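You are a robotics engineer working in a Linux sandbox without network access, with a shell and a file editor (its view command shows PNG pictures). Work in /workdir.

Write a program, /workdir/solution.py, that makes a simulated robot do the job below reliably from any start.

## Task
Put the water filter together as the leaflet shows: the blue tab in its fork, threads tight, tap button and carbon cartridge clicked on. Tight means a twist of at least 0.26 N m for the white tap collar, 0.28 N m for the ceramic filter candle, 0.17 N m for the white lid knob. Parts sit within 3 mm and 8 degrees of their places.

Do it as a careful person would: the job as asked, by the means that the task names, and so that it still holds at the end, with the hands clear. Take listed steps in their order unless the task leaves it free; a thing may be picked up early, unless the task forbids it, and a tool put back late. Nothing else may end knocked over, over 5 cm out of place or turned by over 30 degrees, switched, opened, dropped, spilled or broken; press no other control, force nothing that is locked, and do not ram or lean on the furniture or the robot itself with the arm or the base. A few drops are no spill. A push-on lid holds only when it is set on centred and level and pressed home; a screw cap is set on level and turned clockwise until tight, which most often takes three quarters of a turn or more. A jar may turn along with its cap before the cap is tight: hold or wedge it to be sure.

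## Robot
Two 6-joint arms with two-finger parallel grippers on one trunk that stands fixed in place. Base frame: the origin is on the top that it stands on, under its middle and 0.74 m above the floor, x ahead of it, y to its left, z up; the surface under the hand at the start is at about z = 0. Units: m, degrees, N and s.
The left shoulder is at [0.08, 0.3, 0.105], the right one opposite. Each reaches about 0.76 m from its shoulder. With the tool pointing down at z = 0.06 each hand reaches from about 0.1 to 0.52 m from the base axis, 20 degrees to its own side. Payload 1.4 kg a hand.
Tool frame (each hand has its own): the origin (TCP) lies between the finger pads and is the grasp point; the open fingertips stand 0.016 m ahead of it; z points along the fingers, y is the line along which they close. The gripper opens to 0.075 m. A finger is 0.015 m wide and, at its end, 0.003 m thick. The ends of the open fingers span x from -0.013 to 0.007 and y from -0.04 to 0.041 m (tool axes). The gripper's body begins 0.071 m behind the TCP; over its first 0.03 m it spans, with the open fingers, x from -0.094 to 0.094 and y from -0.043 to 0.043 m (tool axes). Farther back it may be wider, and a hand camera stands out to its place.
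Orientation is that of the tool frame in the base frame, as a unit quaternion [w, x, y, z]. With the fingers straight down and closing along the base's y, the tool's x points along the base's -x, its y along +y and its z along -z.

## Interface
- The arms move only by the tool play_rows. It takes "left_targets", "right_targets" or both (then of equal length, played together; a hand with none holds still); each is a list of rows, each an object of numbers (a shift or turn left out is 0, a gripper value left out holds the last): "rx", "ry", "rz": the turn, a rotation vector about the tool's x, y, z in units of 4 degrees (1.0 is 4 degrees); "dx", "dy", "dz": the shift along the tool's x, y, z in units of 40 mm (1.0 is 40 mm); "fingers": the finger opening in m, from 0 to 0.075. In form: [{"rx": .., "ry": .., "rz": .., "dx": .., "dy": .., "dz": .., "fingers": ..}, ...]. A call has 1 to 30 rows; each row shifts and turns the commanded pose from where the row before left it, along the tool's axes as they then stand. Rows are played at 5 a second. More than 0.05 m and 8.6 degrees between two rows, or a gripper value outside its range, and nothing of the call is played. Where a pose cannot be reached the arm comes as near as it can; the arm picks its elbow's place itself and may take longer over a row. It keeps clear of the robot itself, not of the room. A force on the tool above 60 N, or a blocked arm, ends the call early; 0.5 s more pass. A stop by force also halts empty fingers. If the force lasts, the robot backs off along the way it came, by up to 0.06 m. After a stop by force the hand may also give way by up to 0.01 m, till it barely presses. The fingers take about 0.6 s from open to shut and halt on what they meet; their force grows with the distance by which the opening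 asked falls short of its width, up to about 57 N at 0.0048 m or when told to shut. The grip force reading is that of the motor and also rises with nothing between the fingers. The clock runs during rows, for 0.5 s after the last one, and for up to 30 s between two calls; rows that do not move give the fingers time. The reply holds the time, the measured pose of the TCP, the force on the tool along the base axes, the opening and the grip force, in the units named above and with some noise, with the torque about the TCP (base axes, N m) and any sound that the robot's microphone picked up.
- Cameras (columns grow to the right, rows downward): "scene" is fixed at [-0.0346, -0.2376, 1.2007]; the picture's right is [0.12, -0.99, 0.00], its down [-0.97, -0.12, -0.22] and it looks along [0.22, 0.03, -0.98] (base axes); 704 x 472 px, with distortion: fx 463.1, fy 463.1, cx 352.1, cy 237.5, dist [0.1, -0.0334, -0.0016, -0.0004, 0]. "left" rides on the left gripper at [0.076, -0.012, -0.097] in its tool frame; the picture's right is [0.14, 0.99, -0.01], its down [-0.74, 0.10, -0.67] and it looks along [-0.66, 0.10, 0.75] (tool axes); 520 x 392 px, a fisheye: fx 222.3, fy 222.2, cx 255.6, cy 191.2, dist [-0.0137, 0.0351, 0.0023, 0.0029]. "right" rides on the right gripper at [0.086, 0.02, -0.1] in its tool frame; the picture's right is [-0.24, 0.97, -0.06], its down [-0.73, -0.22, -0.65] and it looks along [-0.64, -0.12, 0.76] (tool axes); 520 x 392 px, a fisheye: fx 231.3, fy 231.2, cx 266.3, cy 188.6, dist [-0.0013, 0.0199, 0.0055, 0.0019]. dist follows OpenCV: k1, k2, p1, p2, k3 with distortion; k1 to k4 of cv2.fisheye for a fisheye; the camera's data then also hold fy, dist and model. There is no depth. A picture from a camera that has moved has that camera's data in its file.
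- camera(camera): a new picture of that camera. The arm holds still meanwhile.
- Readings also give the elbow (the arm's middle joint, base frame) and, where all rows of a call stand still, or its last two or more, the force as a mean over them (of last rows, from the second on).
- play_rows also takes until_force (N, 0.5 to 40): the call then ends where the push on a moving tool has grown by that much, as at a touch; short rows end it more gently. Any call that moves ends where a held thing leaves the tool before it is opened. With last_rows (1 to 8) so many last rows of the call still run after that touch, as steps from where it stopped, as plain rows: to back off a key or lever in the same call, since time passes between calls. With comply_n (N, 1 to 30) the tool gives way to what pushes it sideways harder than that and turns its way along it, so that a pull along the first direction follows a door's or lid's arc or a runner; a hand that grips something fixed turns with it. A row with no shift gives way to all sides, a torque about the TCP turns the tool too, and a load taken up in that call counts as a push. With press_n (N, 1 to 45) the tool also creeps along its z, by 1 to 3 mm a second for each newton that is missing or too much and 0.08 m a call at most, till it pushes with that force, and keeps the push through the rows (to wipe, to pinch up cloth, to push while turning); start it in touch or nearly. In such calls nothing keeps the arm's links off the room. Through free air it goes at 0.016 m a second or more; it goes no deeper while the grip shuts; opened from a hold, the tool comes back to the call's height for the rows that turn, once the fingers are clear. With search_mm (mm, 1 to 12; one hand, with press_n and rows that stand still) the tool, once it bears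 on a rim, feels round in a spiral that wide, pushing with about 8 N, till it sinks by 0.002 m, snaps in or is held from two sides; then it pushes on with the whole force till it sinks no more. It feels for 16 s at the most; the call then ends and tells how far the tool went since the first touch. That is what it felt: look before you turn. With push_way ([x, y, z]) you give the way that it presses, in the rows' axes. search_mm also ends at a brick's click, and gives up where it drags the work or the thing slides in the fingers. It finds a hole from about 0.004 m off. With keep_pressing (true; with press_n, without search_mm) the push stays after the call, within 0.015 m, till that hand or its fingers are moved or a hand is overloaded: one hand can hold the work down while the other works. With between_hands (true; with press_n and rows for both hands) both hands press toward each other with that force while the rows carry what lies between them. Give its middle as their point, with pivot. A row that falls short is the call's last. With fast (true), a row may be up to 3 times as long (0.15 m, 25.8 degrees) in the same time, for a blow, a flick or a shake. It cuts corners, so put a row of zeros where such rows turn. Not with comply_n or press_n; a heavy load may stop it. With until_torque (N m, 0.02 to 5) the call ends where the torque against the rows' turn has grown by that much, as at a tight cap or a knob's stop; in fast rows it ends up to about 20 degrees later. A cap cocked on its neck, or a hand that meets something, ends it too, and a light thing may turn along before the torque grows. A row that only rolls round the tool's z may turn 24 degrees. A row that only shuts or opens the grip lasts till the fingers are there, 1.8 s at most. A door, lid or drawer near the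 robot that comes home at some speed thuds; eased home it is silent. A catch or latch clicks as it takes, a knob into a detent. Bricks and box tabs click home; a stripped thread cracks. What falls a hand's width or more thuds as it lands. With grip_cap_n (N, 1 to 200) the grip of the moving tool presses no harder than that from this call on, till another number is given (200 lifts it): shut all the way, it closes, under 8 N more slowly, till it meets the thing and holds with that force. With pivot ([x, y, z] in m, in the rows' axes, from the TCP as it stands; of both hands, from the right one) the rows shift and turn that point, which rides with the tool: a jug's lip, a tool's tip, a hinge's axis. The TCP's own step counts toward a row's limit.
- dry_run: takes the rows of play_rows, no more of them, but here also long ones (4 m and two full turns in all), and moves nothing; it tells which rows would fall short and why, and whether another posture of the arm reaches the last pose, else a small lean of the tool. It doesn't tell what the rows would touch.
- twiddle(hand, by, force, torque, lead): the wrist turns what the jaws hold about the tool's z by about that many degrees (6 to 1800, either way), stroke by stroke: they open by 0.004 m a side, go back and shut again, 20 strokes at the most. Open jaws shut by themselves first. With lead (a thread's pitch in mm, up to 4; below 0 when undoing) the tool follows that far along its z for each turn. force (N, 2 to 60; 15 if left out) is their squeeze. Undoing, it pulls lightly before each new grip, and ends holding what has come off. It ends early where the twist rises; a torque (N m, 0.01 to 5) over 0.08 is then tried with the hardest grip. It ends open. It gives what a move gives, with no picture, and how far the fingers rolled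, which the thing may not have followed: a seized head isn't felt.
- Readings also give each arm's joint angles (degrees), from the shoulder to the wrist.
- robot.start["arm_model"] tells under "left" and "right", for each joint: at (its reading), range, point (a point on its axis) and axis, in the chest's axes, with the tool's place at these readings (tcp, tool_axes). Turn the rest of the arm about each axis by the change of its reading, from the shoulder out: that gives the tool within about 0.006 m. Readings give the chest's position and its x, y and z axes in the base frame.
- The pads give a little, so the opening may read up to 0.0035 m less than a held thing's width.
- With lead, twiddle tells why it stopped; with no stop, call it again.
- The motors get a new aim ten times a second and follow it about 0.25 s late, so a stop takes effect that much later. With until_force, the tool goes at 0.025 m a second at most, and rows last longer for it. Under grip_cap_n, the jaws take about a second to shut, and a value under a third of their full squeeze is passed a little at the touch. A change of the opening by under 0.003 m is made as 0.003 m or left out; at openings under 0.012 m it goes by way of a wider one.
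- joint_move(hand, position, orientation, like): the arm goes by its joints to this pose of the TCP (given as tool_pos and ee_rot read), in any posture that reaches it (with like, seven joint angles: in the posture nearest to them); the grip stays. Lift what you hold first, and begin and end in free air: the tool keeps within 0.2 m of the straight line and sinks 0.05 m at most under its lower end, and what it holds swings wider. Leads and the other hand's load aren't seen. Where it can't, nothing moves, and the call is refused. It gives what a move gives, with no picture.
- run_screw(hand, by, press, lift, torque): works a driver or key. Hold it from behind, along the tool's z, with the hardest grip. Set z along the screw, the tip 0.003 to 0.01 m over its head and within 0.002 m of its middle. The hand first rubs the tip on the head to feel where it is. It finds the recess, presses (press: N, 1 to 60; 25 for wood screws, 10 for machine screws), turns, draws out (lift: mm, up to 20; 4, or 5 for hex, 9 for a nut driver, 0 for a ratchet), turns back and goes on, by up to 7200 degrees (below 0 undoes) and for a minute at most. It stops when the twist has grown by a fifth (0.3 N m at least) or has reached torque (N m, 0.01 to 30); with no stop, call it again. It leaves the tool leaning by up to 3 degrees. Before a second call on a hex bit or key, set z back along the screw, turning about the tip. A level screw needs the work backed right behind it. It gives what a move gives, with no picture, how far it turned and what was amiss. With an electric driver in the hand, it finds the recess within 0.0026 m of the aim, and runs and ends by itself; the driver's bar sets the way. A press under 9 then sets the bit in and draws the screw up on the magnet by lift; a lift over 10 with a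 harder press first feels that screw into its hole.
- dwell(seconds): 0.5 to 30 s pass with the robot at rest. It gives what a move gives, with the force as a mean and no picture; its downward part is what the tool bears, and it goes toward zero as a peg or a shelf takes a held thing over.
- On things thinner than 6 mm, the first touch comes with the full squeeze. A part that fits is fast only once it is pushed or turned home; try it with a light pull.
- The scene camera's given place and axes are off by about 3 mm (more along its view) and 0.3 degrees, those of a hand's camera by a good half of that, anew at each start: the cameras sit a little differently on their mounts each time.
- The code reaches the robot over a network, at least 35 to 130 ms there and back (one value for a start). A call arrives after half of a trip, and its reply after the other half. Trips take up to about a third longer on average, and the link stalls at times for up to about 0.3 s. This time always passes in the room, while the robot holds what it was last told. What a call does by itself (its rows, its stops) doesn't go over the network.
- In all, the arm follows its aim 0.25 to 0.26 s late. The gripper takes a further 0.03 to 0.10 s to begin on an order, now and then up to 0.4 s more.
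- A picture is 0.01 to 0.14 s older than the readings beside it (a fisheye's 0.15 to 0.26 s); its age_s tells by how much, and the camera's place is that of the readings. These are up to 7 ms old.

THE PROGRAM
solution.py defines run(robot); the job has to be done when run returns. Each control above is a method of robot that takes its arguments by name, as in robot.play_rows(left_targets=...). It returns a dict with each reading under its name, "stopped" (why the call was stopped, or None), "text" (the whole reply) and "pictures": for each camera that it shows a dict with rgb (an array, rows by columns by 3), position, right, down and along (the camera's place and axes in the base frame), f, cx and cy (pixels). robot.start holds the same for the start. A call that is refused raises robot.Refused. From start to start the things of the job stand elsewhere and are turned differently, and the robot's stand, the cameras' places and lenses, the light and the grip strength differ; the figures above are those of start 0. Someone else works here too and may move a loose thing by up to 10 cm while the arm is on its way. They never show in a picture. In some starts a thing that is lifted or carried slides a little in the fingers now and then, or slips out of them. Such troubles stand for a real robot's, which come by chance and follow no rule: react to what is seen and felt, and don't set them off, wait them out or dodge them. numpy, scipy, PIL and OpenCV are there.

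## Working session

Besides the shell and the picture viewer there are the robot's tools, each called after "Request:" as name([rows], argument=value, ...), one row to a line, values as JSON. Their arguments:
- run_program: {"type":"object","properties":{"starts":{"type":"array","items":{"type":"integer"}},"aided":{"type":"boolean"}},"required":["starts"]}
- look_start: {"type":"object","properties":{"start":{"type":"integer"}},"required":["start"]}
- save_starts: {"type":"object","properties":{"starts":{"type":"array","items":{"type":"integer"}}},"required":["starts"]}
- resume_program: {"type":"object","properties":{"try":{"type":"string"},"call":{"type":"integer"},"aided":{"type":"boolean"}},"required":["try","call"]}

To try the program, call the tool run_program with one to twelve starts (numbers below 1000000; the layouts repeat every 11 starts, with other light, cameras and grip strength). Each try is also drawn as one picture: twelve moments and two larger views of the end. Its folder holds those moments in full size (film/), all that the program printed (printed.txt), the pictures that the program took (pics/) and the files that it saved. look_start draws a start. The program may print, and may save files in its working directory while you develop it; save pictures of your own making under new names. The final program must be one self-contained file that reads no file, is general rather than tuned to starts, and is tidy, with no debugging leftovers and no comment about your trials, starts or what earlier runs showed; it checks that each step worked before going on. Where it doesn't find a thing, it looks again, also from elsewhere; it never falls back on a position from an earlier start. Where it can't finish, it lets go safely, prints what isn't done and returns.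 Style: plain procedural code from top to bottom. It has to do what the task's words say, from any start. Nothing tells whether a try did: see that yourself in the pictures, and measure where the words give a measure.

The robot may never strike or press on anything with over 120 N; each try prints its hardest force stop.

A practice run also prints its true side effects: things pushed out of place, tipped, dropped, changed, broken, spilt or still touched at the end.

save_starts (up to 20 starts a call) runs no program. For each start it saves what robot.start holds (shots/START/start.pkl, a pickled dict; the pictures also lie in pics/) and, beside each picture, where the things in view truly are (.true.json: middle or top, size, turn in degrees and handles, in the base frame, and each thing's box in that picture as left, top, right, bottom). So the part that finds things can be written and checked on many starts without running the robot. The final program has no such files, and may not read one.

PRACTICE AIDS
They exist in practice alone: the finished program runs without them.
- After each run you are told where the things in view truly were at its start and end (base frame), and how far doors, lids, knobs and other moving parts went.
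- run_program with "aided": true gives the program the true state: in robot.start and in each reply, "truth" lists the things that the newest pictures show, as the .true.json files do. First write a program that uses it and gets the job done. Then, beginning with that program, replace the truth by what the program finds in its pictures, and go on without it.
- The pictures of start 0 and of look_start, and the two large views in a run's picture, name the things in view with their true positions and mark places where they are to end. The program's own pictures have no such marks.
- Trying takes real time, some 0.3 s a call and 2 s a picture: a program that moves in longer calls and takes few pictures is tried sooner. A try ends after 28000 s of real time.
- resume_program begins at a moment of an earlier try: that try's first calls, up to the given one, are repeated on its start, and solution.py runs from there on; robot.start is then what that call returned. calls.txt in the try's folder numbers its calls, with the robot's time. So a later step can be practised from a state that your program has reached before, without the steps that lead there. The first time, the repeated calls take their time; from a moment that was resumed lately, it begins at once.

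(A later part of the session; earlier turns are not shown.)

```bash
cd /workdir; wc -l src/*.py; cat src/h_scene.py src/z_run.py
```

```text
    92 src/a_geom.py
   123 src/b_bodies.py
   171 src/c_vision.py
    91 src/d_shapes.py
   120 src/e_arm.py
   221 src/f_motion.py
   150 src/g_look.py
   266 src/h_scene.py
   249 src/i_plan.py
    97 src/i_search.py
   175 src/j_hands.py
   362 src/k_build.py
    98 src/z_run.py
  2215 total


# ---------------------------------------------------------------- finding the things on the table

# Colours against the table's: brightness, red against blue, green, and roughness; and how far each may be off.
PLAIN = np.array([(-0.05, -0.01, 0.0, 0), (0.3, 0.08, 0.04, 9)])
WHITE = np.array([(0.2, 0.03, 0.0, 0), (0.22, 0.07, 0.04, 9)])
GREY = np.array([(-0.53, -0.07, 0.0, 0), (0.28, 0.09, 0.04, 9)])
MOTTLED = np.array([(-0.65, -0.04, 0.0, 0.42), (0.7, 0.1, 0.04, 0.12)])
BLACK = np.array([(-1.25, -0.12, 0.0, 0), (0.3, 0.12, 0.05, 9)])
HOLE = np.array([(-1.6, -0.2, 0.0, 0), (0.55, 0.3, 0.12, 9)])
BLUE = np.array([(-0.47, -0.96, -0.06, 0), (0.35, 0.25, 0.12, 9)])
MESH = np.array([(-0.42, -0.44, -0.03, 0), (0.4, 0.2, 0.06, 9)])
GLASS = np.array([(-0.15, -0.15, 0.01, 0), (0.25, 0.12, 0.05, 9)])
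RED = np.array([(-0.55, 0.42, -0.12, 0), (0.3, 0.22, 0.07, 9)])
CLAY = np.array([(0.12, 0.27, 0.02, 0), (0.25, 0.1, 0.04, 9)])
# For each kind: how many there are, the least agreement of its edges and of its colours, its circles
# (radius, height) that show from above, and circles of colour. The kinds that are hardest to mistake come first.
MARKS = {
    "lid": (1, 0.4, 0.45, [(86.8, 10)], [(35, 18, BLUE), (72, 14, BLUE)]),
    "deck": (1, 0.35, 0.6, [(79.9, 18.4), (87, 10)], [(25, 18.4, WHITE), (65, 18.4, WHITE)]),
    "base": (1, 0.42, 0.5, [(84.1, 44.9), (32, 51.3), (83.8, 120.3)], [(82, 85, GLASS)]),
    "tank": (1, 0.42, 0.5, [(83.4, 116.4), (83.4, 0)], [(82, 58, GLASS)]),
    "sleeve": (3, 0.5, 0.65, [(22.9, 69), (20.2, 69)], [(7, 69, HOLE), (21.5, 69, MESH)]),
    "washer": (3, 0.6, 0.65, [(16.8, 3), (5.9, 3)], [(11.5, 4.5, BLACK), (1, 2, GREY), (24, 0, PLAIN)]),
    "seal": (1, 0.45, 0.65, [(14.9, 3), (10.8, 3)], [(12.8, 4.6, RED), (22, 0, PLAIN)]),
    "button": (1, 0.65, 0.65, [(13.4, 14.6)], [(2, 18, BLUE), (8, 17, BLUE), (28, 0, PLAIN)]),
    "candle": (3, 0.3, 0.55, [], [(4, 37, CLAY), (14, 28, CLAY), (58, 0, PLAIN)]),
    "collar": (1, 0.65, 0.65, [(15.8, 20.3), (5.2, 20.3)], [(11, 20.3, WHITE), (1, 20.3, HOLE)]),
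    "mineral": (1, 0.55, 0.65, [(27.3, 30.6), (12.4, 38)], [(20, 30.6, WHITE), (5, 39.3, WHITE)]),
    "knob": (1, 0.6, 0.65, [(17.3, 24.8)], [(2, 28.5, WHITE), (7, 28, WHITE), (12, 27, WHITE), (34, 0, PLAIN)]),
    "carbon": (1, 0.22, 0.6, [(26.8, 28.4)], [(8, 29.6, MOTTLED), (20, 29.6, MOTTLED), (40, 20, PLAIN)]),
    "spindle": (1, 0.2, 0.65, [(9.3, 38)], [(0, 14, GREY), (0, 26, GREY), (5, 38, GREY), (0, 52, GREY), (19, 30, PLAIN)]),
}


def silhouette(view, shape, margin=2):
    """The pixels that the shape covers."""
    mask = np.zeros_like(view.valid)
    for body in shape:
        points = apply(inv(view.pose) @ body["pose"], body["points"])
        if points[:, 2].min() > 5:
            cv2.fillConvexPoly(mask, cv2.convexHull(to_pixels(view, points).clip(-999, 1999).astype(np.int32)), 1)
    return ndimage.binary_dilation(mask, iterations=margin)


def cover(view, shape):
    """Leaves out what the shape hides."""
    view.valid[silhouette(view, [body for body in shape if not body["clear"]])] = 0
    view.field *= view.valid[..., None]


def from_above(view, image, height=0):
    """The image laid on the table's map, as if all in it were at this height."""
    height = 4 * round(height / 4)
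    if height not in view.levels:
        view.levels[height] = to_pixels(view, apply(inv(view.pose), MAP + (height + cell.errors[TABLE]) * UP))
    return sample(image, view.levels[height])


def overview(view):
    """Readies a view for searching: leaves out the robot and takes the colours against the table's."""
    view.levels = {}
    cover(view, arm_shape(cell.arms[0]) + arm_shape(cell.arms[1]) + STAND)
    view.unhidden = view.valid.copy()
    worktop = (from_above(view, view.valid) > 0) & (np.abs(MAP[..., :2] - (320, 0)) < (300, 650)).all(-1)
    columns, rows = view.levels[0][worktop][::7].T.astype(int)
    v, u = (np.indices(view.valid.shape).T - (rows.mean(), columns.mean())).T.clip(-0.55 * view.f, 0.55 * view.f) / view.f
    terms, shades = np.stack([u * 0 + 1, u, v, u * u, u * v, v * v], -1), np.log(view.rgb + 0.02)
    factors = np.r_[[np.median(shades[rows, columns], 0)], np.zeros((5, 3))]
    for within in (0.3, 0.2, 0.15, 0.1):
        plain = np.abs(shades[rows, columns] - terms[rows, columns] @ factors - within / 4).max(1) < within
        some = terms[rows[plain], columns[plain]]
        factors = np.linalg.solve(some.T @ some + np.diag([1e-6, 1, 1, 3, 3, 3]), some.T @ shades[rows[plain], columns[plain]])
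    rgb = view.rgb / np.exp(terms @ factors)
    grey = rgb.mean(2) + 0.15
    bright = np.log(grey - 0.05) - 0.08
    rough = np.sqrt(np.abs(ndimage.gaussian_filter(bright ** 2, 2.5) - ndimage.gaussian_filter(bright, 2.5) ** 2))
    view.tone = np.float32(np.stack([bright, (rgb[..., 0] - rgb[..., 2]) / grey, (rgb[..., 1] - rgb.mean(2)) / grey, rough], -1))
    sharp = gradients(np.float32(rgb))[0] > 0.07 ** 2
    view.busy = sharp | (np.abs(ndimage.gaussian_filter(view.tone[..., :3], (1, 1, 0)) - (-0.3, -0.03, 0)) > (0.5, 0.15, 0.07)).any(-1)
    return view


def like(tones, valid, colour):
    """How well the tones agree with the colour, from 0 to 1."""
    return np.float32(np.where(valid, np.exp(-0.25 * (((tones - colour[0]) / colour[1]) ** 2).sum(-1)), 0.4))


def ring_means(image, radius):
    """The image's mean on a circle round each place of the map; of an edge field, what runs along the circle."""
    count = int(radius / PITCH) + 3
    offsets = PITCH * (np.arange(-count, count + 1)[:, None] * 1j + np.arange(-count, count + 1))
    ring = np.exp(-0.5 * ((np.abs(offsets) - radius) / 1.2) ** 2)
    if image.ndim == 2:
        return cv2.filter2D(image, -1, ring / ring.sum())
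    kernel = ring / ring.sum() * np.exp(2j * np.angle(offsets))
    return cv2.filter2D(image[..., 0], -1, kernel.real) + cv2.filter2D(image[..., 1], -1, kernel.imag)


def likeness(view, kind, size):
    """For each place of the map, how much it looks like a thing of this kind."""
    rings, colours = MARKS[kind][3:]
    edges = [ring_means(edge_field(from_above(view, view.image, z), from_above(view, view.valid, z), view.noise), r * size)
             for r, z in rings]
    shades = [ring_means(from_above(view, like(view.tone, view.valid, colour), z), r * size) for r, z, colour in colours]
    return 1.5 * np.abs(np.prod(shades, 0)) ** (1 / len(shades)) + sum(edges) / max(len(edges), 1)


def colour_match(view, kind, pose):
    """How well the colours agree with a thing of this kind at the pose, or at each of a stack."""
    marks = [(circle(radius, height, 12), colour) for radius, height, colour in MARKS[kind][4]]
    if kind == "candle":
        marks = [(np.array([(-10, y, z) for y in across for z in along]), colour) for across, along, colour
                 in (((-11, 0, 11), (20, 32, 44, 56, 68), CLAY), ((-7, 7), (7, 84), WHITE))]
    if kind == "deck":
        marks.append((circle(5, 12, 4) + (99, 0, 0), BLUE))
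    spots = [(to_pixels(view, apply(inv(view.pose) @ pose, points)), colour) for points, colour in marks]
    shades = [like(sample(view.tone, at), sample(view.valid, at), colour).mean(-1) for at, colour in spots]
    return np.prod(shades, 0) ** (1 / len(shades))


def candidates(view, kind):
    """The places that look most like a thing of this kind: each the agreement of edges and colours, and the pose."""
    shape, alike, found = SHAPES[kind], likeness(view, kind, cell.size), []
    best = alike.max()
    while len(found) < 5 and alike.max() > best - 0.6:
        place = MAP[np.unravel_index(alike.argmax(), alike.shape)]
        alike[norm(MAP - place) < 1.3 * shape[0]["high"][0] + 12] = -9
        poses = resting(kind, place + cell.errors[TABLE] * UP, np.arange(0.0, 360.0, 5.0), 90 * (kind == "candle"))
        spread = np.eye(6)[:, (0, 1, 5)] * (2.5, 2.5, 3)
        if kind == "candle":
            poses = np.concatenate([shift(x, y) @ poses[:36] for x in range(-18, 19, 4) for y in range(-18, 19, 4)])
            pose = poses[colour_match(view, kind, poses).argmax()]
            poses, spread = (pose, turned_round(kind, pose) @ shift(z=5)), np.eye(6)[:, (1, 2, 3)] * (3, 4, 5)
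        elif kind == "deck":
            poses = poses[[colour_match(view, kind, poses).argmax()]]
        elif kind == "base":
            poses = poses[np.argsort([agreement(view, visible_edges(view, shape[2:], pose, []), pose) for pose in poses])[-3:]]
        else:
            poses, spread = poses[:1], spread[:, :2]
        fitted = max((fit(view, shape, pose, spread, []) for pose in poses), key=lambda fitted: fitted.score)
        found.append((fitted.score, colour_match(view, kind, fitted.pose), fitted.pose))
    return found


def size_seen(views):
    """The size of the parts against their shapes, from the large round ones."""
    sizes = np.arange(0.82, 1.13, 0.02)
    merits = [sum(likeness(view, kind, size).max() for kind in ("lid", "tank") for view in views) for size in sizes]
    return np.average(sizes, weights=np.exp(15 / len(views) * (np.array(merits) - max(merits))))


def footprint(thing):
    return place_of(thing.kind, thing.pose)[:2], thing.shape[0]["high"][0] * size_of(thing.pose)


def apart(kind, pose):
    """Whether a thing of this kind has room at the pose, beside, on or in the known ones."""
    place, radius = place_of(kind, pose), SHAPES[kind][0]["high"][0] * cell.size
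    inside = apply(pose, circle(0.7 * radius, SHAPES[kind][0]["high"][2] / 2, 12))
    if cell.fitted and (distances(placed(cell.built, cell.base.pose), inside) < -1).mean() > 0.5:
        return False
    return all(norm(place[:2] - footprint(it)[0]) > (0.4 if {kind, it.kind} <= {"seal", "washer"} else 0.8) * (radius + footprint(it)[1])
               or radius < 60 < footprint(it)[1] and (it.kind == "tank" or place[2] > cell.errors[TABLE] + 6) for it in standing())


def find_thing(views, kind):
    """The likeliest further thing of this kind that shows in the views, or None."""
    found = sorted((each for view in views for each in candidates(view, kind)), key=lambda each: -each[0] - each[1])
    for score, colour, pose in found:
        place = place_of(kind, pose)
        new = all(norm(place[:2] - footprint(it)[0]) > 12 for it in cell.mistaken if it.kind == kind)
        if score > MARKS[kind][1] and colour > MARKS[kind][2] and new and apart(kind, pose) and distances(cell.clutter[1:], place) > 0:
            return new_thing(kind, pose)


def missing(kind):
    return MARKS[kind][0] - cell.fitted.count(kind) - sum(it.kind == kind for it in cell.things)


def find_things(views):
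    """Adds the missing things that show in the views, and maps what else stands on the table."""
    cell.size, cell.clutter = cell.size or size_seen(views[-1:]), []
    for thing in standing():
        cover(views[-1], placed(thing.shape, thing.pose))
    for kinds in (list(MARKS)[:4], list(MARKS)[4:]):
        for kind in kinds:
            while missing(kind) > 0 and kind not in cell.toppled and (thing := find_thing(views, kind)):
                cell.things.append(thing)
                for view in views:
                    cover(view, placed(thing.shape, thing.pose))
        map_clutter(views)


def map_clutter(views):
    """Maps what is not bare table in any view that shows it: low things, and large bright ones that stand tall."""
    def morphed(area, operation, width):
        disc = cv2.getStructuringElement(cv2.MORPH_ELLIPSE, (int(width / PITCH) | 1,) * 2)
        return cv2.morphologyEx(np.uint8(area), operation, disc) > 0

    known = sum((placed(thing.shape, thing.pose) for thing in standing()), [])
    seen, bare, bright = (np.zeros(MAP.shape[:2], bool) for _ in range(3))
    for view in views:
        shows = from_above(view, view.valid * ~silhouette(view, known, 4)) > 0
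        busy = shows & (from_above(view, np.uint8(view.busy)) > 0)
        bright |= busy & (from_above(view, view.tone)[..., 0] > 0)
        seen, bare = seen | shows, bare | shows & ~morphed(busy, cv2.MORPH_CLOSE, 18)
    low = morphed(morphed(seen & ~bare, cv2.MORPH_OPEN, 16), cv2.MORPH_ERODE, 6)
    tall = morphed(bright & ~bare & (MAP[..., 0] > 450), cv2.MORPH_CLOSE, 60)
    tall &= morphed(morphed(tall, cv2.MORPH_OPEN, 110), cv2.MORPH_DILATE, 50)
    cell.clutter = [heap(low, 45), heap(tall, 290, 0.2)]
    cell.bare = ~low & ~tall & (from_above(views[0], np.ones_like(views[0].valid)) > 0)


def scene_view():
    picture = cell.robot.camera(camera="scene")["pictures"]["scene"]
    return overview(prepare(picture))


def changed(view):
    """The pixels in which a scene view differs from the first one."""
    ratio = np.log(view.rgb + 0.2) - np.log(cell.first_view.rgb + 0.2)
    return norm(ndimage.gaussian_filter(ratio - np.median(ratio, (0, 1)), (1, 1, 0))) > 0.12


def still_there(view, thing):
    """Whether the thing shows where it was, or cannot be seen there."""
    area = silhouette(view, placed(thing.shape, thing.pose))
    if (view.valid[area] == 0).mean() > 0.3 or (changed(view) | cell.first_view.valid)[area & (view.valid > 0)].mean() < 0.1:
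        return True
    found = fit(view, thing.shape, thing.pose, np.r_[thing.pose[:2, :3].T, np.zeros((3, 2))] * 3, [])
    edges, colours = MARKS[thing.kind][1:3]
    return found.score > 0.85 * edges and colour_match(view, thing.kind, found.pose) > 0.9 * colours


def survey(kinds, views=()):
    """Looks over the table with the arms swung aside, drops the things that are gone and finds the missing ones.
    While one of these kinds is missing it looks again, with the arms elsewhere. Gives the views."""
    views = list(views)
    for heading, out, height in ((105, 270, 250), (135, 400, 260), (35, 270, 250)):
        for arm in cell.arms:
            if heading > 105:
                travel(arm, arm.foot @ spin("z", heading * arm.side) @ tool_at((270, 0, 250), 0, 40))
            travel(arm, arm.foot @ spin("z", heading * arm.side) @ tool_at((out, 0, height), 0, 40))
        views.append(scene_view())
        if heading == 105:
            cell.first_view = cell.first_view or views[-1]
            kept = [arm.load for arm in cell.arms] + [find_base(views[-1])] if cell.base else []
            cell.things = [it for it in cell.things if any(it is each for each in kept) or still_there(views[-1], it)]
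        find_things(views)
        if not any(missing(kind) for kind in set(kinds) - cell.toppled):
            break
    cell.base = next((thing for thing in cell.things if thing.kind == "base"), None)
    loosen(BASE, [8, 8, 2])
    return views


def find_base(view):
    """Finds the filter again if it has been moved, and leaves it out of the view. Gives it, unless it is still bare."""
    base = cell.base
    if cell.fitted or cell.loose:
        near, far = (fit(view, base.shape, base.pose, np.eye(6)[:, (0, 1, 5)] * spread, []) for spread in ((7, 7, 1), (45, 45, 8)))
        base.pose = far.pose if far.score > near.score + 0.08 else base.pose
        cover(view, placed(base.shape, base.pose))
        return base


# ---------------------------------------------------------------- the job

ATTEMPTS = 8
STEPS = [(kind, stud) for kind in PARTS if kind in MARKS for stud in range(MARKS[kind][0])]


def begin(robot):
    set_up(robot)
    first = overview(prepare(robot.start["pictures"]["scene"]))
    cell.clutter = [box((-100, 900), (-1200, 1200), (-10, 130)), box((600, 900), (-1200, 1200), (0, 400))]
    for arm in cell.arms:
        rise(arm, 50)
    survey(MARKS, [first])
    if not cell.base:
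        raise Trouble("the filter's base is not to be seen")
    cell.studs = sorted(STUDS, key=lambda stud: -sum(norm(apply(cell.base.pose, (*stud, 0)) - arm.foot[:3, 3]) for arm in cell.arms))


def put_aside(arm):
    """Sets the load down on the bare table."""
    thing = arm.load
    turns = np.zeros(1) if lies(thing.pose) or thing.kind == "deck" else TURNS
    for pose in free_places(thing):
        merit = merits(arm, pose @ spin("z", turns) @ inv(thing.hold), (0, HOVER), arm.opening + 13, obstacles())
        if merit.max() > 8:
            return set_down(arm, pose, turns[merit.argmax()])
    raise Trouble(f"there is no room to set the {thing.kind} down")


def lift_hands():
    """Opens the hands that hold nothing, and lifts both clear."""
    for arm in cell.arms:
        if not holds(arm):
            set_fingers(arm, arm.opening + 13, 3)
        rise(arm, min(130 if arm.load else 60, max(340 - true_tool(arm)[2, 3], 30)))


def find_again(kinds):
    """Looks over the table, and searches for a part of each of these kinds if one is missing."""
    views = survey(["base"] + kinds)
    for kind in kinds:
        if cell.base and missing(kind):
            search(kind, views[0])
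            map_clutter(views)
            cell.mistaken = []


def recover(kind):
    """After a mishap: lifts the hands clear, finds what has gone astray and sets down what a hand still holds."""
    lift_hands()
    find_again([kind] * (not cell.loose))
    for arm in cell.arms:
        if arm.load:
            put_aside(arm)


def do_step(kind, stud):
    """Fits one part, with some more tries if anything goes wrong."""
    seat = seat_of(kind, stud)
    for attempt in range(ATTEMPTS):
        try:
            if attempt:
                recover(kind)
            if not cell.base:
                raise Lost("the filter's base is not to be seen")
            if cell.loose and inspect(kind, seat) is None:
                find_again([kind])
                cell.loose = cell.loose if missing(kind) else None
            show_on_filter(cell.loose and kind, seat)
            return fasten(kind, seat, None if cell.loose else place(kind, seat))
        except Trouble as trouble:
            print(f"{kind}: {trouble}")
    raise Trouble(f"the {kind} could not be fitted")


def finish():
    """Sets down what a hand still holds and takes both hands away."""
    lift_hands()
    for arm in cell.arms:
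        if arm.load:
            put_aside(arm)
        park(arm)


def run(robot):
    try:
        begin(robot)
        for kind, stud in STEPS:
            do_step(kind, stud)
        print("The filter is put together.")
    except Trouble as trouble:
        print(f"Stopped: {trouble}. Not done:", ", ".join(kind for kind, _ in STEPS[len(cell.fitted):]))
    try:
        finish()
    except Trouble as trouble:
        print(f"The hands stay where they are: {trouble}")
```

```bash
cd /workdir; cat src/a_geom.py src/b_bodies.py src/c_vision.py
```

```text
"""Puts the water filter together in the leaflet's order. Lengths are in mm, angles in degrees."""
import re
from contextlib import suppress
from types import SimpleNamespace

import cv2
import numpy as np
from numpy.linalg import inv
from scipy import ndimage
from scipy.spatial import ConvexHull
from scipy.spatial.transform import Rotation
from scipy.special import expit

UP = np.array([0.0, 0.0, 1.0])
cell = SimpleNamespace()  # the robot, its arms, the things on the table and what is known of them


class Trouble(Exception):
    """A step did not work out."""


class Lost(Trouble):
    """A thing is not where it was last seen."""


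# ---------------------------------------------------------------- poses
# A pose is a 4 x 4 matrix. A thing's pose also holds its size against the shapes given below.

def shift(x=0.0, y=0.0, z=0.0):
    pose = np.eye(4)
    pose[:3, 3] = x, y, z
    return pose


def spin(axis, degrees):
    """The turn about the axis "x", "y" or "z"; a stack of them for an array of angles."""
    i, j = {"x": (1, 2), "y": (2, 0), "z": (0, 1)}[axis]
    pose = np.tile(np.eye(4), np.shape(degrees) + (1, 1))
    pose[..., i, i] = pose[..., j, j] = np.cos(np.radians(degrees))
    pose[..., j, i] = np.sin(np.radians(degrees))
    pose[..., i, j] = -pose[..., j, i]
    return pose


def nudge(offset):
    """The pose with this shift (first three values) and rotation vector (last three)."""
    pose = shift(*offset[:3])
    pose[:3, :3] = cv2.Rodrigues(np.radians(np.array(offset[3:6], float)))[0]
    return pose


def offset_of(pose):
    return np.r_[pose[:3, 3], Rotation.from_matrix(pose[:3, :3]).as_rotvec(degrees=True)]


def grow(factor):
    return np.diag([factor, factor, factor, 1.0])


def size_of(pose):
    return norm(pose[:3, 0])


def apply(pose, points):
    return np.asarray(points, float) @ np.swapaxes(pose[..., :3, :3], -1, -2) + (
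        pose[:3, 3] if pose.ndim == 2 else pose[..., None, :3, 3])


def norm(vectors):
    return np.linalg.norm(vectors, axis=-1)


def wrap(degrees):
    return (degrees + 180.0) % 360.0 - 180.0


def bearing(vector):
    return np.degrees(np.arctan2(vector[..., 1], vector[..., 0]))


def lean(pose):
    return np.degrees(np.arccos(np.clip(pose[2, 2] / size_of(pose), -1, 1)))


def lies(pose):
    return 45 < lean(pose) < 135


def slopes_of(function, values):
    """The derivatives of the function by each of the values, along the last axis."""
    here = function(values)
    return np.stack([function(values + 1e-3 * step) - here for step in np.eye(len(values))], -1) * 1e3


# ---------------------------------------------------------------- shapes: lists of bodies

FAR = 60.0  # distances to a shape are known up to this
PITCH = 2.0  # of the table's map
MAP = np.stack(np.meshgrid(np.arange(-80, 800, PITCH), np.arange(-860, 920, PITCH), 0.0, indexing="ij"), -1)[:, :, 0]


def circle(radius, height, count):
    angles = np.arange(count) * 2 * np.pi / count
    return np.stack([radius * np.cos(angles), radius * np.sin(angles), np.full(count, float(height))], 1)


def lathe(profile, x=0.0, y=0.0, clear=False):
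    """A body of revolution. profile: its corners, clockwise from the top; each a radius, a height, and the
    weight of that edge where it shows as a crease and not as a contour."""
    corners = np.array(profile, float)
    (radius, top), bottom = corners[:, :2].max(0), corners[:, 1].min()
    grid = np.zeros((int((top - bottom + 2 * FAR) * 5) + 2, int((radius + FAR) * 5) + 2), np.uint8)
    cv2.fillPoly(grid, [np.round((corners[:, :2] + (0, FAR - bottom)) * 5).astype(np.int32)], 1)
    outside, within = (cv2.distanceTransform(mask, cv2.DIST_L2, 5) for mask in (1 - grid, grid))
    return {"corners": corners, "grid": (outside - np.maximum(within - 1, 0)) / 5, "pose": shift(x, y), "clear": clear,
            "low": np.array([-radius, -radius, bottom]), "high": np.array([radius, radius, top]),
            "points": np.concatenate([circle(r, z, 20) for r, z, _ in corners])}


def post(x, y, radius, top, bottom=0.0):
    return lathe([(0, top, 0), (radius, top, 1), (radius, bottom, 1), (0, bottom, 0)], x, y)


def hull(corners, weight=1.0):
    """A convex body with these corners; its sharp edges count with this weight."""
    corners = np.array(corners, float)
    body = ConvexHull(corners)
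    lines = [corners[np.delete(face, k)] for i, face in enumerate(body.simplices)
             for k, j in enumerate(body.neighbors[i])
             if j > i and weight and body.equations[i, :3] @ body.equations[j, :3] < 0.9]
    return {"planes": np.unique(body.equations.round(5), axis=0), "lines": lines, "weight": weight, "points": corners,
            "pose": np.eye(4), "clear": False, "low": corners.min(0), "high": corners.max(0)}


def box(xs, ys, zs, weight=1.0):
    return hull([(x, y, z) for x in xs for y in ys for z in zs], weight)


def heap(area, height, slope=0.0):
    """A body of this height that covers an area of the table's map, and leans away from the robot by this slope."""
    pose = np.eye(4)
    pose[0, 2] = slope
    return {"map": cv2.distanceTransform(np.uint8(~area), cv2.DIST_L2, 5) * PITCH, "pose": pose, "clear": True,
            "low": MAP[0, 0] - 20 * UP, "high": MAP[-1, -1] + height * UP}


def placed(shape, pose):
    return [dict(body, pose=pose @ body["pose"]) for body in shape]


def distances(shape, points, most=FAR):
    """How far each point lies outside the shape, up to most."""
    flat = points.reshape(-1, 3)
    nearest = np.full(len(flat), most)
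    for body in shape:
        size = size_of(body["pose"])
        middle = apply(body["pose"], (body["low"] + body["high"]) / 2)
        near = np.flatnonzero(np.abs(flat[:, 1] - middle[1]) < size * norm(body["high"] - body["low"]) / 2 + most)
        local = apply(inv(body["pose"]), flat[near])
        within = np.all((local > body["low"] - most) & (local < body["high"] + most), -1)
        near, local = near[within], local[within]
        if "planes" in body:
            found = (local @ body["planes"][:, :3].T + body["planes"][:, 3]).max(1)
        elif "map" in body:
            cells = ((local[:, :2] - body["low"][:2]) / PITCH + 0.5).astype(int).clip(0, np.array(body["map"].shape) - 1)
            found = np.maximum(body["map"][cells[:, 0], cells[:, 1]], local[:, 2] - body["high"][2])
        else:
            cells = (np.stack([local[:, 2] - body["low"][2] + FAR, np.hypot(local[:, 0], local[:, 1])]) * 5 + 0.5).astype(int)
            found = body["grid"].take(np.ravel_multi_index(cells, body["grid"].shape, mode="clip"))
        found = np.maximum(found, 0.4 * found + 5) if body.get("guarded") else found  # the robot itself keeps off it
        nearest[near] = np.minimum(nearest[near], found * size)
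    return nearest.reshape(points.shape[:-1])


def body_outline(body, eye, spacing):
    """Pieces of a body's edges and flanks as seen from eye: each its points, directions and weight."""
    lines = [(a, b, body["weight"]) for a, b in body.get("lines", [])]
    corners = body.get("corners", np.zeros((0, 3)))
    facing = np.arctan2(eye[1], eye[0])
    for (r0, z0, _), (r, z, weight), (r2, z2, _) in zip(np.roll(corners, 1, 0), corners, np.roll(corners, -1, 0)):
        if r > 0:
            out = apply(spin("z", np.degrees(facing)), circle(1, 0, int(np.clip(2 * np.pi * r / spacing, 10, 120))))
            before, after = ((out @ eye - r) * fall + (eye[2] - z) * run for fall, run in ((z0 - z, r - r0), (z - z2, r2 - r)))
            weights = np.where(before * after < 0, 1.0, weight)
            yield (r * out + z * UP)[weights > 0], np.cross(UP, out)[weights > 0], weights[weights > 0]
        if z - z2 > 0.5 and max(r, r2) > 0:
            cosine = (r + (r2 - r) * (eye[2] - z) / (z2 - z)) / max(np.hypot(*eye[:2]), 1e-6)
            for a in (facing + np.arccos(cosine) * side for side in (1, -1) if abs(cosine) < 1):
                out = np.array([np.cos(a), np.sin(a), 0.0])
                lines.append((r * out + z * UP, r2 * out + z2 * UP, 1.0))
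    for a, b, weight in lines:
        count = int(norm(b - a) / spacing + 0.3)
        yield (a + (np.arange(count)[:, None] + 0.5) / max(count, 1) * (b - a),
               np.tile((b - a) / norm(b - a), (count, 1)), weight)


def outline(shape, eye, pitch):
    """Points on the shape's edges and flanks, pitch apart as seen from eye, with directions and weights."""
    points, ways, weights = [], [], []
    for body in shape:
        local = apply(inv(body["pose"]), eye)
        for piece, way, weight in body_outline(body, local, pitch * norm(local - (body["low"] + body["high"]) / 2)):
            points.append(apply(body["pose"], piece))
            ways.append(way @ body["pose"][:3, :3].T)
            weights.append(np.ones(len(piece)) * weight)
    return np.concatenate(points), np.concatenate(ways), np.concatenate(weights)


def hidden(screen, points, eye, length=330):
    """Which points the screen, a shape, hides from eye."""
    length = min(norm(points - eye).max(initial=0) - 25, length)
    steps = np.r_[0.7, 1.3, np.arange(2.0, 30.0, 1.4), np.arange(30.0, length, 3.0)]
    rays = (eye - points) / norm(eye - points)[:, None]
    along = points[:, None] + rays[:, None] * steps[:, None]
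    return (distances([body for body in screen if not body["clear"]], along, 0.0) < -0.15).any(1)


# ---------------------------------------------------------------- pictures and edge fitting

def to_pixels(view, points):
    """Pixels of points that are given in the camera's axes."""
    k = view.dist
    x, y, z = points[..., 0], points[..., 1], points[..., 2]
    if view.model == "fisheye":
        r = np.hypot(x, y) + 1e-12
        a = np.minimum(np.arctan2(r, z), 1.5)
        gain = a * (1 + a ** 2 * (k[0] + a ** 2 * (k[1] + a ** 2 * (k[2] + a ** 2 * k[3])))) / r
        u, v = x * gain, y * gain
    else:
        x, y = x / z, y / z
        r2 = np.minimum(x * x + y * y, 2.0)
        gain = 1 + r2 * (k[0] + r2 * (k[1] + r2 * k[4]))
        u = x * gain + 2 * k[2] * x * y + k[3] * (r2 + 2 * x * x)
        v = y * gain + k[2] * (r2 + 2 * y * y) + 2 * k[3] * x * y
    return np.stack([view.f * u + view.cx, view.fy * v + view.cy], -1)


def sample(image, pixels):
    flat = pixels.reshape(-1, pixels.shape[-2], 2).astype(np.float32)
    return cv2.remap(image, flat, None, cv2.INTER_LINEAR).reshape(pixels.shape[:-1] + image.shape[2:])


def camera_pose(picture):
    pose = shift(*np.array(picture["position"]) * 1000)
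    axes = np.array([picture["right"], picture["down"], picture["along"]]).T
    pose[:3, :3] = Rotation.from_matrix(axes).as_matrix()
    return pose


def gradients(image):
    """The edges' power at each pixel, and that power as a vector at twice their angle."""
    smooth = cv2.GaussianBlur(image, (0, 0), 1.0)
    gx, gy = (cv2.Sobel(smooth, -1, *order, scale=0.125) for order in ((1, 0), (0, 1)))
    return (gx * gx + gy * gy).sum(2), np.stack([(gx * gx - gy * gy).sum(2), 2 * (gx * gy).sum(2)], -1)


def edge_field(image, valid, noise):
    power, doubled = gradients(image)
    return (doubled * (valid / (power + (3 * noise) ** 2))[..., None]).astype(np.float32)


def prepare(picture):
    """A view: the picture with its camera's pose, its valid area and its edge directions."""
    view = SimpleNamespace(**{key: picture[key] for key in ("f", "fy", "cx", "cy", "dist", "model")})
    view.pose = camera_pose(picture)
    rgb = picture["rgb"].astype(np.float32)
    view.valid = np.ones(rgb.shape[:2], np.uint8)
    if view.model == "fisheye":
        v, u = np.indices(view.valid.shape)
        radius = np.hypot(u - view.cx, v - view.cy)
        lit = cv2.blur(rgb.max(2), (3, 3)) > 25
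        view.valid = (radius < np.percentile(radius[lit], 99.9) - 5).astype(np.uint8)
    view.valid[:3] = view.valid[-3:] = view.valid[:, :3] = view.valid[:, -3:] = 0
    view.rgb = rgb / np.percentile(rgb[view.valid > 0], 85, axis=0).astype(np.float32)
    grey = view.rgb.mean(2, keepdims=True)
    view.image = np.concatenate([grey, view.rgb - grey], 2)
    view.noise = max(float(np.sqrt(np.percentile(gradients(view.image)[0][view.valid > 0], 35))), 0.002)
    view.field = edge_field(view.image, view.valid, view.noise)
    return view


def visible_edges(view, shape, pose, screen):
    """The shape's edges that are hidden neither by itself nor by the screen."""
    points, ways, weights = outline(shape, apply(inv(pose), view.pose[:3, 3]), 3.5 / view.f)
    seen = ~hidden(placed(shape, pose) + screen, apply(pose, points), view.pose[:3, 3])
    return points[seen], ways[seen], weights[seen]


def project(view, pose, points, ways):
    """Pixels of these edge points and the edges' normals there."""
    frame = inv(view.pose) @ pose
    pixels = to_pixels(view, apply(frame, points))
    along = to_pixels(view, apply(frame, points + ways * 0.1)) - pixels
    along /= norm(along)[:, None] + 1e-12
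    return pixels, np.stack([-along[:, 1], along[:, 0]], 1)


def edge_scores(field, pixels, normals, weights):
    """How well edges at these pixels (last axis but one) agree with the picture: 0 by chance, 1 at best."""
    doubled = np.stack([normals[:, 0] ** 2 - normals[:, 1] ** 2, 2 * normals[:, 0] * normals[:, 1]], 1)
    found = sample(field, pixels).reshape(pixels.shape[:-2] + (-1,))
    return found @ (doubled * weights[:, None]).ravel() / (weights.sum() + 1e-9)


def agreement(view, edges, pose):
    """How well those of the edges that lie in the picture agree with it."""
    if not len(edges[0]):
        return 0.0
    pixels, normals = project(view, pose, *edges[:2])
    return float(edge_scores(view.field, pixels[None], normals, edges[2] * sample(view.valid, pixels[None])[0])[0])


def edge_offsets(view, pixels, normals, reach):
    """For each point, how far along its normal the picture's edge lies, and how clear that edge is."""
    across = np.arange(-reach - 1.5, reach + 1.51, 0.25)
    along = np.stack([normals[:, 1], -normals[:, 0]], 1)
    strip = sum(sample(view.image, (pixels + along * t)[:, None] + normals[:, None] * across[:, None])
                for t in (-1.5, -0.5, 0.5, 1.5)) / 4
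    slope = norm(ndimage.gaussian_filter1d(strip, 2.4, axis=1, order=1, mode="nearest")) * 4
    clear = slope ** 2 / (slope ** 2 + (4 * view.noise) ** 2)
    peak = (slope >= np.roll(slope, 1, 1)) & (slope > np.roll(slope, -1, 1)) & (np.abs(across) <= reach)
    merit = peak * np.sqrt(slope) * clear * np.exp(-0.5 * (across / (0.6 * reach)) ** 2)
    rows, best = np.arange(len(pixels)), np.clip(merit.argmax(1), 1, len(across) - 2)
    low, mid, high = slope[rows, best - 1], slope[rows, best], slope[rows, best + 1]
    offsets = across[best] + 0.125 * np.clip((high - low) / (2 * mid - low - high + 1e-12), -1, 1)
    return offsets, clear[rows, best] * peak[rows, best] * (sample(view.valid, pixels[None])[0] > 0)


def pixel_slopes(view, pose, spread, values, points):
    frame = inv(view.pose) @ pose
    return slopes_of(lambda v: to_pixels(view, apply(frame @ nudge(spread @ v), points)), values)


def refine(view, edges, pose, spread, values, reaches):
    """Draws the edges onto the picture's edges, starting from these values."""
    points, ways, weights = edges
    for reach in reaches:
        pixels, normals = project(view, pose @ nudge(spread @ values), points, ways)
        offsets, clear = edge_offsets(view, pixels, normals, reach)
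        slopes = np.einsum("ni,nik->nk", normals, pixel_slopes(view, pose, spread, values, points))
        step = np.zeros(len(values))
        for width in (1.0, 0.5, 0.3, 0.3):
            trust = clear * weights / (1 + ((offsets - slopes @ step) / (width * reach)) ** 2) ** 2
            trust *= 3 / (1 + trust.sum() / 60)
            information = slopes.T @ (slopes * trust[:, None]) + np.eye(len(values))
            step = np.linalg.solve(information, slopes.T @ (trust * offsets) - values)
        values = values + step
    found = pose @ nudge(spread @ values)
    return SimpleNamespace(pose=found, values=values, doubt=inv(information), score=agreement(view, edges, found))


def match(view, edges, pose, spread):
    """The best fit of the edges near pose. spread turns values of 0 +- 1 into offsets in the pose's axes."""
    points, ways, weights = edges
    count = spread.shape[1]
    pixels, normals = project(view, pose, points, ways)
    some = np.flatnonzero(sample(view.valid, pixels[None])[0] > 0) if len(points) else []
    if len(some) < 12:
        return SimpleNamespace(pose=pose, values=np.zeros(count), doubt=np.eye(count), score=0.0)
    some = some[::len(some) // 200 + 1]
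    rng = np.random.default_rng(0)
    slopes = pixel_slopes(view, pose, spread, np.zeros(count), points[some]).reshape(-1, count)
    metric = np.linalg.cholesky(slopes.T @ slopes / len(some) + 1e-6 * np.eye(count))
    guesses = rng.normal(size=(int(np.clip(25 * (metric ** 2).sum(), 300, 8000)), count)) * 1.3
    for blur, keep in ((2.5, 60), (2.0, 40), (1.2, 25), (0.5, 5)):
        moved = pixels[some] + (guesses @ slopes.T).reshape(len(guesses), -1, 2)
        field = cv2.GaussianBlur(view.field, (0, 0), blur)
        merit = edge_scores(field, moved, normals[some], weights[some]) - 0.003 * (guesses ** 2).sum(1)
        guesses, best = guesses[np.argsort(-merit)], []
        while len(guesses) and len(best) < keep:
            best.append(guesses[0])
            guesses = guesses[norm((guesses - guesses[0]) @ metric) > max(blur, 1.5)]
        scatter = np.linalg.cholesky(inv(2 * np.eye(count) + metric @ metric.T * (1.2 / blur) ** 2))
        guesses = np.concatenate([best, np.repeat(best, 40, 0) + rng.normal(size=(len(best) * 40, count)) @ scatter.T])
    fits = [refine(view, edges, pose, spread, values, (4, 3, 2.5, 2, 1.5)) for values in best]
    return max(fits, key=lambda found: found.score - 0.004 * found.values @ found.values)


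def fit(view, shape, pose, spread, screen):
    """Fits the shape to the view; once more with fresh edges if it lay far from pose."""
    spread = np.diag(spread) if np.ndim(spread) == 1 else spread
    found = match(view, visible_edges(view, shape, pose, screen), pose, spread)
    edges = visible_edges(view, shape, found.pose, screen)
    if found.score > 0.1 and len(edges[0]) > 12:
        found = refine(view, edges, pose, spread, found.values, (3, 2, 1.5, 1.5))
    return found
```

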